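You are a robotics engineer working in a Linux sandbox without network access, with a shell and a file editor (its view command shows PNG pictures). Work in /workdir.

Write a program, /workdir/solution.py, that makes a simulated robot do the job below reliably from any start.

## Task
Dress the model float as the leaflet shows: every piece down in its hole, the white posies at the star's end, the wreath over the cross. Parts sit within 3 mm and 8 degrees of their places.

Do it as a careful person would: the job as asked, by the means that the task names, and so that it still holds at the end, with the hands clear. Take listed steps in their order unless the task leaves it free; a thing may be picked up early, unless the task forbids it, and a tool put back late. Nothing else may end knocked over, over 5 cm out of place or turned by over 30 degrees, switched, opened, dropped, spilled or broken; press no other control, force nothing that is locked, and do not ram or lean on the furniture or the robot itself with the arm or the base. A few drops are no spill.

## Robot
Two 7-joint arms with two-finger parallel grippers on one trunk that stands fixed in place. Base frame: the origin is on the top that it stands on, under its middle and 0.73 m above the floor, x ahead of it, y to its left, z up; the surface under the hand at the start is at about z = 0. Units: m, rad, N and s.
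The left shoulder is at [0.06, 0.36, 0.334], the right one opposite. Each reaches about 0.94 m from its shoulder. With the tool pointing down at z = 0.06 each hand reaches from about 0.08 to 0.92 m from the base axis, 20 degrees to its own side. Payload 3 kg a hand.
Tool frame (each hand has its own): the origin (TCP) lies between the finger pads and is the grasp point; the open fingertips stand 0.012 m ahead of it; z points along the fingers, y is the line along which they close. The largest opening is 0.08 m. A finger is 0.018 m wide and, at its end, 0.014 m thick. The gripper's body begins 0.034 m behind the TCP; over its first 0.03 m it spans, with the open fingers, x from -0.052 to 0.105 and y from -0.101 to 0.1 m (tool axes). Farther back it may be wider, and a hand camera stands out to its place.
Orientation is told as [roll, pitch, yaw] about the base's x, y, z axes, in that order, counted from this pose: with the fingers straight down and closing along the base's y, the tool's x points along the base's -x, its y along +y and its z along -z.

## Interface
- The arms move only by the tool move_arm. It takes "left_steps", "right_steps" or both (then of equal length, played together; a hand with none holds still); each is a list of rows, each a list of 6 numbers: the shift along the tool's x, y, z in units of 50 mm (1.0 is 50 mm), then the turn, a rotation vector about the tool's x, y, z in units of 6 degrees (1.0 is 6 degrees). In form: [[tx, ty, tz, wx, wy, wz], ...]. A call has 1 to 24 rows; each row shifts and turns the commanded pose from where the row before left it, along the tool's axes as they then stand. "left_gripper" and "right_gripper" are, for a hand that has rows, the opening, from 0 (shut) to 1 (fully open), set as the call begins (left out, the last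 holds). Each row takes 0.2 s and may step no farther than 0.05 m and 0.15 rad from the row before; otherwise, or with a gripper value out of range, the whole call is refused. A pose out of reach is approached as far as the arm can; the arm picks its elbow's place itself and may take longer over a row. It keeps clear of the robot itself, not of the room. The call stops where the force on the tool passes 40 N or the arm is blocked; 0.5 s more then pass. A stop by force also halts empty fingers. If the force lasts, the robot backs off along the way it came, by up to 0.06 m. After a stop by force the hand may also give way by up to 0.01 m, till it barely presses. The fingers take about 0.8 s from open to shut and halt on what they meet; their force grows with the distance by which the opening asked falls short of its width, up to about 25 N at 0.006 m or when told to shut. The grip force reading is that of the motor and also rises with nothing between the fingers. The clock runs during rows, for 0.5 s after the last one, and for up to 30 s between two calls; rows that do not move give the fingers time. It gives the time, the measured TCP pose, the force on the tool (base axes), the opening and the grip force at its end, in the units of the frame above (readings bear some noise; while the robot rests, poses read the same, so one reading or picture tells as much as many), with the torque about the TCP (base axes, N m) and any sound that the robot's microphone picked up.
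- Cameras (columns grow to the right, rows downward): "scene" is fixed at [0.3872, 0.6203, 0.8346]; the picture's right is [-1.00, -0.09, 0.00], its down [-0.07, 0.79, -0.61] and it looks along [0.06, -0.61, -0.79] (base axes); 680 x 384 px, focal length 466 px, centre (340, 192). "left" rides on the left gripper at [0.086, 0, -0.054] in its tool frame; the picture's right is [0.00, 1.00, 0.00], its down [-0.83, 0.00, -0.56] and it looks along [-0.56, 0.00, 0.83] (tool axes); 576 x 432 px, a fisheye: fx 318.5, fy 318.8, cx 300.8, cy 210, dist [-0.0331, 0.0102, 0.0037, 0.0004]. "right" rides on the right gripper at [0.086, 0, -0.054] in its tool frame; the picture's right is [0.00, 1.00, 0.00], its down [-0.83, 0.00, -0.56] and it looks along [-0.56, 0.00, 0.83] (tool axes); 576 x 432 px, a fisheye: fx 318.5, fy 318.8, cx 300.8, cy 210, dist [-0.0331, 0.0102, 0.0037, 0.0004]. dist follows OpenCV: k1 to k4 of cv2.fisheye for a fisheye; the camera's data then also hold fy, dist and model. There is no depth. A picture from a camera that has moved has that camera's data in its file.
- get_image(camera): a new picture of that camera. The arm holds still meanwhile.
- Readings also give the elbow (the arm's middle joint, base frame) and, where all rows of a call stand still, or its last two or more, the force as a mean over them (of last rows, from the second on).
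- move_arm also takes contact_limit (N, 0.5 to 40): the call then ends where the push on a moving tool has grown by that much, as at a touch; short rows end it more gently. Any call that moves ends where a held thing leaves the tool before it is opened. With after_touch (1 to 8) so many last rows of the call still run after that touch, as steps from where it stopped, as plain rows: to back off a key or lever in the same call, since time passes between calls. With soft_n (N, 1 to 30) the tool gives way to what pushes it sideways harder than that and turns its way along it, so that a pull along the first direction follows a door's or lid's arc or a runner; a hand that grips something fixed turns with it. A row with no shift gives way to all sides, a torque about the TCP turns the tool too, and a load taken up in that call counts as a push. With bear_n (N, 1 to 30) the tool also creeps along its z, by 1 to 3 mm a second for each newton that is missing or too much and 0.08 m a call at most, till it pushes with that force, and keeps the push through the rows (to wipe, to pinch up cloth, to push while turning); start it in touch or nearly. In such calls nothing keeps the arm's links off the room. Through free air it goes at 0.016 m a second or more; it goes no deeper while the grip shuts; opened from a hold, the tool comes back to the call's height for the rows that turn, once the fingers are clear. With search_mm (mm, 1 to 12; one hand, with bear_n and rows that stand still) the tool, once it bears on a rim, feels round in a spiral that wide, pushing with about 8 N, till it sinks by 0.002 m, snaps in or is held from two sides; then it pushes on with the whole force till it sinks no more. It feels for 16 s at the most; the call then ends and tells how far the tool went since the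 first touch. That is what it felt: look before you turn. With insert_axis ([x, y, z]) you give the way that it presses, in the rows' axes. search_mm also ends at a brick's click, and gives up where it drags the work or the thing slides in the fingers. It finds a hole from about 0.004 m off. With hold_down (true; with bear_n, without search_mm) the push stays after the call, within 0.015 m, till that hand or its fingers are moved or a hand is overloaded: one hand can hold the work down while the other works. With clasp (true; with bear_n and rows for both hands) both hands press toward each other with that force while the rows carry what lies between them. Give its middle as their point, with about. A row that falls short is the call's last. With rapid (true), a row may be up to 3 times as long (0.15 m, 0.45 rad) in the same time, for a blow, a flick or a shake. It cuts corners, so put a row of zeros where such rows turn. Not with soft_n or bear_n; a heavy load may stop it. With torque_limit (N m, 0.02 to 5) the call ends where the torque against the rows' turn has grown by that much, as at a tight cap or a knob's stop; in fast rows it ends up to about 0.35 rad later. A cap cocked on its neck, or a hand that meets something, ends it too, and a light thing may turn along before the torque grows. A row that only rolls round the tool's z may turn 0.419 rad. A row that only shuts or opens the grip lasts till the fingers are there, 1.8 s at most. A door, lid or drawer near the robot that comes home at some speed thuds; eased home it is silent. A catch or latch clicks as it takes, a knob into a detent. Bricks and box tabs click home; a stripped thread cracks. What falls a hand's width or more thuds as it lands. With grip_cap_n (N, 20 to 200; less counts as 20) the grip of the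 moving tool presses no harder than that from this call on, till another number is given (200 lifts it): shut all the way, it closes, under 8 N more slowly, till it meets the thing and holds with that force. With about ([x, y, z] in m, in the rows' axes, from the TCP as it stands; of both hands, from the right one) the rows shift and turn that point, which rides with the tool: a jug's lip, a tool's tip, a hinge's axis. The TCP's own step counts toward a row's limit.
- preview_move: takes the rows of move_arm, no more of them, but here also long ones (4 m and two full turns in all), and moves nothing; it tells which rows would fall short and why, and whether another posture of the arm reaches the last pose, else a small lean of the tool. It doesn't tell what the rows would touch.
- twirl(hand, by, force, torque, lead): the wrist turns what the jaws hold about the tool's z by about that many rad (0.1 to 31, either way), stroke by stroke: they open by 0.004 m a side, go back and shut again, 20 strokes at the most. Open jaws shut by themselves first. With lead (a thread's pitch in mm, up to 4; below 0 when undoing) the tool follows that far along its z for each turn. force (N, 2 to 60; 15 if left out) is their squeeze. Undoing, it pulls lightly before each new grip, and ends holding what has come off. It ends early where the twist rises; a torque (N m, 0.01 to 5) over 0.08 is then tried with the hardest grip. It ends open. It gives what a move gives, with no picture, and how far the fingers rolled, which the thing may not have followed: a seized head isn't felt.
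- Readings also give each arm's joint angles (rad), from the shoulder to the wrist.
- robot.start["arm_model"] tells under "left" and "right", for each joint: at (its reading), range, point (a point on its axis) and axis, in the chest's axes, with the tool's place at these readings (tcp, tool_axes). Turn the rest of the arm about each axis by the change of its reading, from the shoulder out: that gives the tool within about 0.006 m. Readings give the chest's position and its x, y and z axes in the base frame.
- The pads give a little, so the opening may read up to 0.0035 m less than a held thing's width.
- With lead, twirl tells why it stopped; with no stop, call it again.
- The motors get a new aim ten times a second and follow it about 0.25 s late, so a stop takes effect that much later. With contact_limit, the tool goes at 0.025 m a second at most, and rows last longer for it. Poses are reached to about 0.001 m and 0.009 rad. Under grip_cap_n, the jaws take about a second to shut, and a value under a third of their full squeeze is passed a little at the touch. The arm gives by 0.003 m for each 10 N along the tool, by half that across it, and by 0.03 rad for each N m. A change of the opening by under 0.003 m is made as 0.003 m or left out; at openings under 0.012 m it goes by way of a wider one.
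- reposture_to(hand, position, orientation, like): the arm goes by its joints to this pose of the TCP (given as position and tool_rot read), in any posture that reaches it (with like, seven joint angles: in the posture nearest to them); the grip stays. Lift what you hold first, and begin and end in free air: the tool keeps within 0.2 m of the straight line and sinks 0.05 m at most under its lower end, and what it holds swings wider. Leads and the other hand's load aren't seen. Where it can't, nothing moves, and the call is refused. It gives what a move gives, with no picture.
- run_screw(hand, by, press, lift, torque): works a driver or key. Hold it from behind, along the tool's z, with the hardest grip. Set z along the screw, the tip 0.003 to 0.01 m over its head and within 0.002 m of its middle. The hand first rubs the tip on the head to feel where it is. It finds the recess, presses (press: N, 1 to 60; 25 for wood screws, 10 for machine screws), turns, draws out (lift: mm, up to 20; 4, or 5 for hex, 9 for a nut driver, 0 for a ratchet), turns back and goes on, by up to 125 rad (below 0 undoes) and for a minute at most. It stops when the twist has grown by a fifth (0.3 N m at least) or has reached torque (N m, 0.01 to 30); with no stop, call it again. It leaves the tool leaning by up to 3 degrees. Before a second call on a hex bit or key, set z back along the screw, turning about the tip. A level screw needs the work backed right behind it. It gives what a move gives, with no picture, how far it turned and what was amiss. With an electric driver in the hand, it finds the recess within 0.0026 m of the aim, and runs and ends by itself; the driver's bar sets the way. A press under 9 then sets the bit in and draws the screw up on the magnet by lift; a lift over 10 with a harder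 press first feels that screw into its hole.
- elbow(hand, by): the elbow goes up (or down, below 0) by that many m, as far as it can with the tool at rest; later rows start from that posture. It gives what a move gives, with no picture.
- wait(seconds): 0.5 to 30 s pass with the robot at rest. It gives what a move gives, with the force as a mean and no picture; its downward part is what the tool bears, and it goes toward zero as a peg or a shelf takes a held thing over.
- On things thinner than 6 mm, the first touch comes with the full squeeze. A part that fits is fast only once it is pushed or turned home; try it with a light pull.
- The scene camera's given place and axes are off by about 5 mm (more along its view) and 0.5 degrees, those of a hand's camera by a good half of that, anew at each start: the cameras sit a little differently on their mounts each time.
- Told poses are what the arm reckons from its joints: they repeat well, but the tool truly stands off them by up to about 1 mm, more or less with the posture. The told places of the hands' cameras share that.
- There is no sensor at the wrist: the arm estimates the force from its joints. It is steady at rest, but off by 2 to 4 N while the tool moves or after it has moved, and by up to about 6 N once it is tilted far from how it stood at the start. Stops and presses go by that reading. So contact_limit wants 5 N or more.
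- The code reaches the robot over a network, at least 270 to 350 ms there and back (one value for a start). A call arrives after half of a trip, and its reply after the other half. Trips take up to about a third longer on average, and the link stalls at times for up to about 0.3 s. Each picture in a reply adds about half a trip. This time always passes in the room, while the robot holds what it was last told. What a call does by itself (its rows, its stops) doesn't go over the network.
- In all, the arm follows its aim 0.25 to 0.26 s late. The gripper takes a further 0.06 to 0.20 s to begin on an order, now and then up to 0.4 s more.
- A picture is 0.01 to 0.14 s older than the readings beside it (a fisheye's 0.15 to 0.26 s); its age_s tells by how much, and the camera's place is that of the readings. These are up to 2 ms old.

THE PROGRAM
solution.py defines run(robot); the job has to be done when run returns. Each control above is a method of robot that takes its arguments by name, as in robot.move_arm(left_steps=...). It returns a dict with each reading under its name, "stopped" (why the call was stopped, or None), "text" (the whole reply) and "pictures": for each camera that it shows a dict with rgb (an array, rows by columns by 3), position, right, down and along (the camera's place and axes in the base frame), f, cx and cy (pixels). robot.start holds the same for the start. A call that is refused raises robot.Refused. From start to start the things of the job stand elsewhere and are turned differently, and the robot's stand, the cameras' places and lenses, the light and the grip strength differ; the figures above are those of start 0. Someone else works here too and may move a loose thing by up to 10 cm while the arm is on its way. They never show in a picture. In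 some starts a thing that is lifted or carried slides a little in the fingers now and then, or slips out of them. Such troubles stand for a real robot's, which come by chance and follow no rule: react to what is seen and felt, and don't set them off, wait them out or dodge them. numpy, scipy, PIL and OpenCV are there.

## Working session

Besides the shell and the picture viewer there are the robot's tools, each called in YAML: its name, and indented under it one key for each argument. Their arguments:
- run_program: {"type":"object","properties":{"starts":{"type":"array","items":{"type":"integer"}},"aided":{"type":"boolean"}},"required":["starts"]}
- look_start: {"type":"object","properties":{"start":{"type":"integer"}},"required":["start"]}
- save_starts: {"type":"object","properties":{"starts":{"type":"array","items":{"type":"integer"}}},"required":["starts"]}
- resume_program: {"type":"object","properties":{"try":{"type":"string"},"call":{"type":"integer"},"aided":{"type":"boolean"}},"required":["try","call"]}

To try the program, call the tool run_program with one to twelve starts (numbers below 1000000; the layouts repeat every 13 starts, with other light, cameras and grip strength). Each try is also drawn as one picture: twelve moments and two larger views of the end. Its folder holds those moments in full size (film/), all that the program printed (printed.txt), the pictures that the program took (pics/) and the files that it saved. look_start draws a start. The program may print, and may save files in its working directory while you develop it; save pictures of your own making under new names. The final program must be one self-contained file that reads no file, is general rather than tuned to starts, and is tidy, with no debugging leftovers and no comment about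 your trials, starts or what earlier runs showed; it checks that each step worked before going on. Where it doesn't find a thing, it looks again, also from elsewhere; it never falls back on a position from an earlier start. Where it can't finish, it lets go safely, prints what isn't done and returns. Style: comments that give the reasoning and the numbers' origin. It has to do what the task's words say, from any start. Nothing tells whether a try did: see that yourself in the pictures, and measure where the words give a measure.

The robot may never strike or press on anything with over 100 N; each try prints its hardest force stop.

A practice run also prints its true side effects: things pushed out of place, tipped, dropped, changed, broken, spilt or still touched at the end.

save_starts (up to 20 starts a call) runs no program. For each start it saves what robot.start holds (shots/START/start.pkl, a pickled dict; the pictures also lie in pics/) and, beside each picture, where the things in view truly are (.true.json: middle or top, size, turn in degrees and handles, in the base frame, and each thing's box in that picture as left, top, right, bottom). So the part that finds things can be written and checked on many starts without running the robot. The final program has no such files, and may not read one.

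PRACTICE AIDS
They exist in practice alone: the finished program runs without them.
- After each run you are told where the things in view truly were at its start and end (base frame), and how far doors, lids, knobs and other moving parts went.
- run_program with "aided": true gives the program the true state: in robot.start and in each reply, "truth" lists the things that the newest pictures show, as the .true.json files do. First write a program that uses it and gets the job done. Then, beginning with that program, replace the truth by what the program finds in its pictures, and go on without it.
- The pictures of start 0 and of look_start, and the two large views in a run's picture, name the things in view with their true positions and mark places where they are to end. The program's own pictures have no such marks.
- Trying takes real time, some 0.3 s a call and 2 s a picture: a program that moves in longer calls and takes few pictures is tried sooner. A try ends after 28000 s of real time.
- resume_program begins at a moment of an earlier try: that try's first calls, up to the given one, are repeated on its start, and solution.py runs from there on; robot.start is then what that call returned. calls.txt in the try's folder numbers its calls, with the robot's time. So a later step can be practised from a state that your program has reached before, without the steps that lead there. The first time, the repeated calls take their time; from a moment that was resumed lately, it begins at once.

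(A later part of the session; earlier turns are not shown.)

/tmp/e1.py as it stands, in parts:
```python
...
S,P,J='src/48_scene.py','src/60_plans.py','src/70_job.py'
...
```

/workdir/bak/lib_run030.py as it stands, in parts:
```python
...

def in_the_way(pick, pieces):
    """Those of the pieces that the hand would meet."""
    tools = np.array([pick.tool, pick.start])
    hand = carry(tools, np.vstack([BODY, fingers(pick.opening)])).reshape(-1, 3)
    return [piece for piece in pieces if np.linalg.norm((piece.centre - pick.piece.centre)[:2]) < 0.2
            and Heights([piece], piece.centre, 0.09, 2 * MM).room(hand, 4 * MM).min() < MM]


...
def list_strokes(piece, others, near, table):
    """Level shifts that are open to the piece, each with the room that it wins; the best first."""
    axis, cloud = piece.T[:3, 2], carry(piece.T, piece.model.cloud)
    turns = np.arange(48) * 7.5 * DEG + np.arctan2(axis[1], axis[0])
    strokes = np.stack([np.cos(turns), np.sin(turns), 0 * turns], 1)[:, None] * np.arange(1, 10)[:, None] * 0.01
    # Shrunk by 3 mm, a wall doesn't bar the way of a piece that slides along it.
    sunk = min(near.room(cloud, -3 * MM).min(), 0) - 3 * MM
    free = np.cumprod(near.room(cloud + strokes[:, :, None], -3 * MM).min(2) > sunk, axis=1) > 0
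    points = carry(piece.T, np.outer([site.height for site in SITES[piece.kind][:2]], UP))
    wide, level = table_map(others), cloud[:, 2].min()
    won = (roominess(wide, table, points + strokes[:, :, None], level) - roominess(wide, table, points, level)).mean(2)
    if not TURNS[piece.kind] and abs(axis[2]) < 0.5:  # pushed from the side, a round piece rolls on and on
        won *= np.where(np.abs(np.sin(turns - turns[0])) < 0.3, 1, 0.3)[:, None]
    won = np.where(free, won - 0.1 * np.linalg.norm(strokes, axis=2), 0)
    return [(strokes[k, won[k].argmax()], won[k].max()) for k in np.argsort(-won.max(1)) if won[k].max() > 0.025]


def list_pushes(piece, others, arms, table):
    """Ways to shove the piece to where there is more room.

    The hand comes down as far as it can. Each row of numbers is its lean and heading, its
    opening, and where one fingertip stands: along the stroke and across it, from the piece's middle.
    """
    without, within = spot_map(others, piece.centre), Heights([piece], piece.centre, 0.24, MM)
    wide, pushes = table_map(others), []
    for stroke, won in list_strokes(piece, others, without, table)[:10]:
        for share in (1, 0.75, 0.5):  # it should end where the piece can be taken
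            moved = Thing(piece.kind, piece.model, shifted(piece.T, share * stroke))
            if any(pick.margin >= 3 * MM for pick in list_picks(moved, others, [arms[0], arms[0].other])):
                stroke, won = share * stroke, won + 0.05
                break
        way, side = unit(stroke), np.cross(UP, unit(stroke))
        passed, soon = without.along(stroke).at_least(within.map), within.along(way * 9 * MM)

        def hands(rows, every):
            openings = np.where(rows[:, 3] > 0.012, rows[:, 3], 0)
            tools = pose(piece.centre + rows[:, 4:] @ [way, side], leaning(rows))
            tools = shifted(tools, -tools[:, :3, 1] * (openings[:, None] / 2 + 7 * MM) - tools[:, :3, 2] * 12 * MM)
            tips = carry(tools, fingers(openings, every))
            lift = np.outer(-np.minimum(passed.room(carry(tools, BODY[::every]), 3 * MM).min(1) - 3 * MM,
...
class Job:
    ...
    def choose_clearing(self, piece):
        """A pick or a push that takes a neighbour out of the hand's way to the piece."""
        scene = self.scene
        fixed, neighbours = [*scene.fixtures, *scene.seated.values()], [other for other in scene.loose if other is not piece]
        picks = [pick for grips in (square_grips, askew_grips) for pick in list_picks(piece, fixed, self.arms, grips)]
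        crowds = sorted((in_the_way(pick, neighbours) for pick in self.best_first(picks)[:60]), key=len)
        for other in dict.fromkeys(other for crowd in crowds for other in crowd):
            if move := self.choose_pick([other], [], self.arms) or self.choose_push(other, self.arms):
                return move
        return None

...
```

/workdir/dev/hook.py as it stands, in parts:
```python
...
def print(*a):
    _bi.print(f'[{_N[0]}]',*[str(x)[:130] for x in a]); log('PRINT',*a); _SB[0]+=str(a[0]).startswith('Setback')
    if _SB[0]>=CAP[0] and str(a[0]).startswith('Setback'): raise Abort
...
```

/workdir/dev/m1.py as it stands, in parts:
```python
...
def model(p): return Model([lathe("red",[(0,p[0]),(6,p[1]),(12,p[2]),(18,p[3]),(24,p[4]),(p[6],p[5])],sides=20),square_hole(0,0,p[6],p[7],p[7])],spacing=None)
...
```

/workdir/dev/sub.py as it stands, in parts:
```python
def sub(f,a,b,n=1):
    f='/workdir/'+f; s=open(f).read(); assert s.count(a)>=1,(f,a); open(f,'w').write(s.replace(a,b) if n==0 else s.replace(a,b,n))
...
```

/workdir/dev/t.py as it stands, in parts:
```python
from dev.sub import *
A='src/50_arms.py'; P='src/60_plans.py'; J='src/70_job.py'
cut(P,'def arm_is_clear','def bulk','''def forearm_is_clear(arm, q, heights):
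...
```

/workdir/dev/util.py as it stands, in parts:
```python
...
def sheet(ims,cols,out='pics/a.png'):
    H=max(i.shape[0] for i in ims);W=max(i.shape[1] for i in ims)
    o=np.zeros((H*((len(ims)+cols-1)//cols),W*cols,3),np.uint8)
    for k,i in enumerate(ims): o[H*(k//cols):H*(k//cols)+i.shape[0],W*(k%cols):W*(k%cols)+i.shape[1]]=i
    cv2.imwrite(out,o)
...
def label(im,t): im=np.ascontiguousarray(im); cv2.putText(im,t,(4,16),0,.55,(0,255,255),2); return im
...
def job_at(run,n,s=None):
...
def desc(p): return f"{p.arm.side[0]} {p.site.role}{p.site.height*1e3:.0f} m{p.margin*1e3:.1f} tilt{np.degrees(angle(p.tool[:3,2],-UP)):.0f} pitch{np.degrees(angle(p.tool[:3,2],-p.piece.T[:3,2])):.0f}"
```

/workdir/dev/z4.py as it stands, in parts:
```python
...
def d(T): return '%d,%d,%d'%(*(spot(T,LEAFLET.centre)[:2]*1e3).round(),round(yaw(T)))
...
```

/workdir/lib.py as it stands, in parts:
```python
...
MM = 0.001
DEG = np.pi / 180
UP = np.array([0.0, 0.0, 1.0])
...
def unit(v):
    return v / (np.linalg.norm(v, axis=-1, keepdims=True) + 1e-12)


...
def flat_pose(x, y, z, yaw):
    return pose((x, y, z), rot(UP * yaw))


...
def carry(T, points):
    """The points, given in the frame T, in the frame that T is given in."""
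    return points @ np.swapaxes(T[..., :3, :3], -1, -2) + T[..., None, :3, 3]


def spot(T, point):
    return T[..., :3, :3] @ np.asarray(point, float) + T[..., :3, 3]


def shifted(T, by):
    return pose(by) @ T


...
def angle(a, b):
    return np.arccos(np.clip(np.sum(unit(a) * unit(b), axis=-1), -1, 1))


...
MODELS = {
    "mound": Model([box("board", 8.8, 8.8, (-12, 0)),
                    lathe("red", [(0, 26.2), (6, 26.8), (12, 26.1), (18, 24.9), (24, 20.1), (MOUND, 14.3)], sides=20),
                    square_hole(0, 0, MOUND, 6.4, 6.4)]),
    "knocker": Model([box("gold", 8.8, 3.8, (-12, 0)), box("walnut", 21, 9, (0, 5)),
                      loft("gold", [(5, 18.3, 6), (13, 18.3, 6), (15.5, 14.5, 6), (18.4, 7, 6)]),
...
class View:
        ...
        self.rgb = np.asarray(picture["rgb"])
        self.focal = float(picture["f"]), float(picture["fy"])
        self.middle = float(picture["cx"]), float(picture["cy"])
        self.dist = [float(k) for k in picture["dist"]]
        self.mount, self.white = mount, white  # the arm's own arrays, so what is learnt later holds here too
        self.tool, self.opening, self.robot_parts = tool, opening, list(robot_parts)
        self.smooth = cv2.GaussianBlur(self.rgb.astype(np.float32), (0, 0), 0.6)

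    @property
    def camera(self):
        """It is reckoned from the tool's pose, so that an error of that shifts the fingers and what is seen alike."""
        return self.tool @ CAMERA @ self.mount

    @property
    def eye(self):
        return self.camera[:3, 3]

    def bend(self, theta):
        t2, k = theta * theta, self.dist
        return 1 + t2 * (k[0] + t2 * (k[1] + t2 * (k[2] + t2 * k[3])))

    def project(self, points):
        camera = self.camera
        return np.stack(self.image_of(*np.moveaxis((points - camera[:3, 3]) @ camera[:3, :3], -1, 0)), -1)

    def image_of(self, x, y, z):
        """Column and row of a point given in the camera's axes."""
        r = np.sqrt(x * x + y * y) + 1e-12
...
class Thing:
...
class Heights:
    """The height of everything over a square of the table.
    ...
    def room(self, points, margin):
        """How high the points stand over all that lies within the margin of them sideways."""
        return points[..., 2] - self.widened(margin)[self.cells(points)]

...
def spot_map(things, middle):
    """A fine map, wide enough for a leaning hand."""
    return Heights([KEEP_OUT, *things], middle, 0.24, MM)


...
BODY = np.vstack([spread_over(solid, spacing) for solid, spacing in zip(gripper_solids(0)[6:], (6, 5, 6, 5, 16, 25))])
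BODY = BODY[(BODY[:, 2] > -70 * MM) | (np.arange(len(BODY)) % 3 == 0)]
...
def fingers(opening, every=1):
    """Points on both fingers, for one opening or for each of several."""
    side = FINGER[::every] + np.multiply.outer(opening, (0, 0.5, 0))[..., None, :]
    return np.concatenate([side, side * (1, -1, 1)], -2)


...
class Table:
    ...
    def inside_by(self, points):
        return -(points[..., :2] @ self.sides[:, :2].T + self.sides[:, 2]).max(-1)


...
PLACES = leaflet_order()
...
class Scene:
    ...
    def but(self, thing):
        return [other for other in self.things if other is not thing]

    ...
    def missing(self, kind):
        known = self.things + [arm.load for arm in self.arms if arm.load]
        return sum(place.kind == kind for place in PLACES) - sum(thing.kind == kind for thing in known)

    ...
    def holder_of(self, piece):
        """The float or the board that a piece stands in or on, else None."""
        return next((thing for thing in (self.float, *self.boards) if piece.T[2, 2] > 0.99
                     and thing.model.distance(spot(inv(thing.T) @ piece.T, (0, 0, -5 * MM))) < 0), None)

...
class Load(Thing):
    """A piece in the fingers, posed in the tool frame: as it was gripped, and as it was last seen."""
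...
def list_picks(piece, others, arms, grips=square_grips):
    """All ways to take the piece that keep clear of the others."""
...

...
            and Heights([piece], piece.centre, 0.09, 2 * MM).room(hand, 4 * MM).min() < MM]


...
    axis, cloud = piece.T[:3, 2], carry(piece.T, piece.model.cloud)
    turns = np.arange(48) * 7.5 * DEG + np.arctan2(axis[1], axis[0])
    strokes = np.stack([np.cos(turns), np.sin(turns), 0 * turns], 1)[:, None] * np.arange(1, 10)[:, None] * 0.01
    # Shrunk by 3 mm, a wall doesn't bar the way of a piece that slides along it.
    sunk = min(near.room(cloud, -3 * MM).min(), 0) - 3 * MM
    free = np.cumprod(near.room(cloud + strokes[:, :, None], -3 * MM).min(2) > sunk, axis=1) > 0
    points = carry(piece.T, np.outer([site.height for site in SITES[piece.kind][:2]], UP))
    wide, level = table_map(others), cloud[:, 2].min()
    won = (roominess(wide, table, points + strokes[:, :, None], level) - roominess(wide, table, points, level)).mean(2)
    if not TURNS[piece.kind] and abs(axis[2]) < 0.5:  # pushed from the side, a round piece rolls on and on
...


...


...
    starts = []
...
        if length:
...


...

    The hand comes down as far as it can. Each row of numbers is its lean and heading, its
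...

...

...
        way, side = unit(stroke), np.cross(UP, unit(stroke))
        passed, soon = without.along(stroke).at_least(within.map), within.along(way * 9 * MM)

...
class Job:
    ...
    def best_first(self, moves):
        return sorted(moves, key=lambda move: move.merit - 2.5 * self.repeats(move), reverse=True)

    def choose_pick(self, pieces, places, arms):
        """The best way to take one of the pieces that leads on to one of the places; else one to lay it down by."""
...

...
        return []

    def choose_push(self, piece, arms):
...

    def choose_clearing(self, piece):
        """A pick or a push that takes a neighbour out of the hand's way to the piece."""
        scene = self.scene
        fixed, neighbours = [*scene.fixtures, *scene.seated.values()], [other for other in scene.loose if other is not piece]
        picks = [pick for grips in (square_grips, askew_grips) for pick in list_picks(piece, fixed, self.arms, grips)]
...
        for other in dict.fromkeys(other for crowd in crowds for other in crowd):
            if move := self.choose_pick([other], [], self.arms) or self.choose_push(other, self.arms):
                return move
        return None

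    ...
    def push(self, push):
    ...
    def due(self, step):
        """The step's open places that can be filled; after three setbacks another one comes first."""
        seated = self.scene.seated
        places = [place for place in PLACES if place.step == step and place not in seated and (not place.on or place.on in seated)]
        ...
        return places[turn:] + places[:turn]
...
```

```bash
cd /workdir; export OMP_NUM_THREADS=1 OPENBLAS_NUM_THREADS=1; diff -rq src bak/src_run027; cp lib.py bak/lib_run030.py; cat dev/sub.py; python - <<'E'
from dev.sub import *
f='src/60_plans.py'
sub(f,'''    @property
    def load(self):
        return Load(self.piece, self.tool, self.site, self.opening)
''','''    @property
    def way(self):
        return np.array([self.start, self.tool])

    @property
    def load(self):
        return Load(self.piece, self.tool, self.site, self.opening)
''')
sub(f,'''def in_the_way(pick, pieces):
    """Those of the pieces that the hand would meet."""
    tools = np.array([pick.tool, pick.start])
    hand = carry(tools, np.vstack([BODY, fingers(pick.opening)])).reshape(-1, 3)
    return [piece for piece in pieces if np.linalg.norm((piece.centre - pick.piece.centre)[:2]) < 0.2
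''','''def in_the_way(move, pieces):
    """Those of the pieces that the hand would meet on a pick or a push."""
    hand = carry(move.way, np.vstack([BODY, fingers(move.opening)])).reshape(-1, 3)
    return [piece for piece in pieces if np.linalg.norm((piece.centre - move.piece.centre)[:2]) < 0.2
''')
sub(f,'''    @property
    def start(self):
        return self.tool


def list_strokes(piece, others, near, table):
    """Level shifts that are open to the piece, each with the room that it wins; the best first."""
''','''    @property
    def start(self):
        return self.tool

    @property
    def way(self):
        return shifted(self.tool, np.outer(np.linspace(0, 1, 5), self.stroke))


def open_lanes(piece, others, near, table):
    """For each level direction that is open to the piece, its shifts of 1 to 9 cm and the room that each wins; the best first."""
''')
sub(f,'''        won *= np.where(np.abs(np.sin(turns - turns[0])) < 0.3, 1, 0.3)[:, None]
    won = np.where(free, won - 0.1 * np.linalg.norm(strokes, axis=2), 0)
    return [(strokes[k, won[k].argmax()], won[k].max()) for k in np.argsort(-won.max(1)) if won[k].max() > 0.025]


def list_pushes(piece, others, arms, table):
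    """Ways to shove the piece to where there is more room.
''','''        won = np.where((np.abs(np.sin(turns - turns[0])) < 0.3)[:, None], won, np.minimum(0.3 * won, won - 0.04))
    won -= 0.1 * np.linalg.norm(strokes, axis=2)
    return sorted(((strokes[k, free[k]], won[k, free[k]]) for k in np.flatnonzero(free[:, 0])), key=lambda lane: -lane[1].max())


def roomy_strokes(lanes, frees):
    """Shifts that win 2.5 cm of room or more, each with its worth. One that `frees` the piece for a pick is worth 5 cm more."""
    for strokes, won in lanes[:10]:
        if won.max() > 0.025:
            stroke = strokes[won.argmax()]
            share = next((share for share in (1, 0.75, 0.5) if frees(share * stroke)), 0)
            yield (share or 1) * stroke, won.max() + 0.05 * bool(share)


def freeing_strokes(lanes, frees):
    """The shortest shifts that free the piece, however little room they win; then their starts, as the hand may not get farther."""
    starts = []
    for strokes, won in lanes[:24]:
        length = next((length for length in (2, 4, 6, 9) if length <= len(strokes) and frees(strokes[length - 1])), 0)
        if length:
            length = min(length + 1, len(strokes))  # a centimetre more, as it won't go quite straight
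            starts += [(strokes[k], won[k]) for k in (3, 1) if k < length - 1]
            yield strokes[length - 1], won[length - 1] + 0.05
    yield from starts


def list_pushes(piece, others, arms, table, strokes):
    """Ways to shove the piece by one of the strokes.
''')
sub(f,'''    for stroke, won in list_strokes(piece, others, without, table)[:10]:
        for share in (1, 0.75, 0.5):  # it should end where the piece can be taken
            moved = Thing(piece.kind, piece.model, shifted(piece.T, share * stroke))
            if any(pick.margin >= 3 * MM for pick in list_picks(moved, others, [arms[0], arms[0].other])):
                stroke, won = share * stroke, won + 0.05
                break
''','''
    def frees(stroke):
        moved = Thing(piece.kind, piece.model, shifted(piece.T, stroke))
        return any(pick.margin >= 3 * MM for pick in list_picks(moved, others, [arms[0], arms[0].other]))

    for stroke, won in strokes(open_lanes(piece, others, without, table), frees):
''')
f='src/70_job.py'
sub(f,'''    def choose_push(self, piece, arms):
        if self.scene.holder_of(piece) and piece.kind != "wreath":  # its pin holds it
            return None
        return next(iter(self.best_first(list_pushes(piece, self.scene.but(piece), arms, self.scene.table))), None)
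''','''    def pushes(self, piece, others, arms):
        """Ways to shove the piece, the best first. One that stands in a hole is held by its pin."""
        for strokes in (roomy_strokes, freeing_strokes) if piece.kind == "wreath" or not self.scene.holder_of(piece) else ():
            if pushes := list_pushes(piece, others, arms, self.scene.table, strokes):
                return self.best_first(pushes)
        return []

    def choose_push(self, piece, arms):
        return next(iter(self.pushes(piece, self.scene.but(piece), arms)), None)
''')
sub(f,'''        crowds = sorted((in_the_way(pick, neighbours) for pick in self.best_first(picks)[:60]), key=len)
''','''        moves = self.best_first(picks) or self.pushes(piece, fixed, self.arms)
        crowds = sorted((in_the_way(move, neighbours) for move in moves[:60]), key=len)
''')
E
./build.sh; cat > dev/z3.py <<'E'
from dev.util import *
for run in ('032_start5810','033_start7771'):
    J,v=job_at(run,27); S=J.scene; p=[t for t in S.loose if t.kind=='lantern'][0]; print(run)
    for i in range(6):
        t=time.time(); m=J.choose_pick([p],J.due(3) or [pl for pl in PLACES if pl.kind=='lantern' and pl not in S.seated],J.arms) or J.choose_push(p,J.arms) or J.choose_clearing(p)
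        if m is None: print('  none',time.time()-t); break
        if isinstance(m,Push): print('  push',m.piece.kind,m.arm.side,(m.stroke*1e3).round(),'tip z',spot(m.tool,12*MM*UP)[2].round(3),'%.0fs'%(time.time()-t)); m.piece.T=shifted(m.piece.T,m.stroke)
        else:
            print('  pick',m.piece.kind,desc(m),'%.0fs'%(time.time()-t))
            if m.piece is p: break
            S.loose.remove(m.piece)
E
timeout 500 python -m dev.z3
```

```text
def sub(f,a,b,n=1):
    f='/workdir/'+f; s=open(f).read(); assert s.count(a)>=1,(f,a); open(f,'w').write(s.replace(a,b) if n==0 else s.replace(a,b,n))
def cut(f,a,b,new=''):
    f='/workdir/'+f; s=open(f).read(); i=s.index(a); j=s.index(b,i) if b else len(s); open(f,'w').write(s[:i]+new+s[j:])
032_start5810
  push lantern right [-36. -34.   0.] tip z 0.01 29s
  pick lantern r foot2 m9.0 tilt13 pitch75 1s
033_start7771
  push lantern left [-13. -15.   0.] tip z 0.013 13s
  push lantern left [-16. -11.   0.] tip z 0.017 13s
  pick lantern r foot2 m6.0 tilt19 pitch105 1s
```

```bash
cd /workdir; export OMP_NUM_THREADS=1 OPENBLAS_NUM_THREADS=1
cat > dev/drops.py <<'E'
from dev.util import *
import lib,sys,os
runs=[d[5:] for d in sorted(glob.glob('runs/025_*')+glob.glob('runs/022_*')) if '97' not in d and '90' not in d]
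def case(seed):
    R=np.random.default_rng(seed)
    while True:
        run=runs[R.integers(len(runs))]; n=int(R.integers(30,len(glob.glob(f'runs/{run}/v*.pkl'))-30))
        J,v=job_at(run,n); S=J.scene
        if v.p['load'] or S.leaflet is None or any(S.missing(k) for k in MODELS): continue
        op=[p for p in PLACES if p not in S.seated]
        if not op: continue
        places=J.due(min(p.step for p in op)); c=[t for t in S.loose if t.kind==places[0].kind]
        if not c or c[0].kind in('mound',): continue
        p=c[R.integers(len(c))]; others=S.but(p); rests=[T for T in p.model.rests[1:] if abs(T[2,2])<.5] or list(p.model.rests[1:])
        for _ in range(40):
            at=p.centre+(S.float.centre-p.centre)*R.uniform(0,1)+R.normal(size=3)*.08
            T=flat_pose(at[0],at[1],0,R.uniform(-np.pi,np.pi))@rests[R.integers(len(rests))]
            H=Heights(others,at,.24,MM); ok=lambda T:H.room(carry(T,p.model.cloud),0).min()>-.3*MM and S.table.inside_by(spot(T,p.model.centre)[None])[0]>.01
            if not ok(T): continue
            w=unit(np.cross(T[:3,2],UP))*R.choice([-1,1])
            for k in range(60):
                if not ok(shifted(T,w*2*MM)): break
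                T=shifted(T,w*2*MM)
            if k==59 or S.table.inside_by(spot(T,p.model.centre)[None])[0]<.015: continue
            p.T=T; return J,p,places,f'{seed} {run[-3:]} v{n} {p.kind} {(p.centre*1e3).round()[:2]}'
def solve(J,p,places):
    S=J.scene; out=[]
    for i in range(6):
        m=J.choose_pick([p],places,J.arms); tag=''
        if m is None:
            keep=lib.freeing_strokes; lib.freeing_strokes=lambda *a:[]; m=J.choose_push(p,J.arms); lib.freeing_strokes=keep
        if m is None: m=J.choose_push(p,J.arms); tag='F'
        if m is None: m=J.choose_clearing(p); tag='C'
        if m is None: return False,out
        if isinstance(m,Push): out.append(f'{tag}push{np.linalg.norm(m.stroke)*100:.0f}@{angle(m.stroke,m.piece.T[:3,2])/DEG:.0f}'); m.piece.T=shifted(m.piece.T,m.stroke)
        elif m.piece is p: return True,out+[f'pick m{m.margin*1e3:.0f}']
        else: out.append('clear '+m.piece.kind); S.loose.remove(m.piece)
    return False,out
if __name__=='__main__':
    for seed in (range(int(sys.argv[1]),int(sys.argv[2])) if sys.argv[1]!='s' else map(int,sys.argv[2:])):
        J,p,places,name=case(seed); t=time.time(); ok,out=solve(J,p,places)
        print('ok  ' if ok else 'FAIL',name,out,'%.0fs'%(time.time()-t),flush=True)
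E
python -m dev.drops 0 120 > dev/drops0.txt 2>&1; grep -c "^ok" dev/drops0.txt; grep -v "\['pick" dev/drops0.txt | cut -c1-150
```

```text
Still running in the background as job /tmp/bash_jobs.1000/268404a5b42d (pid 19199).
```

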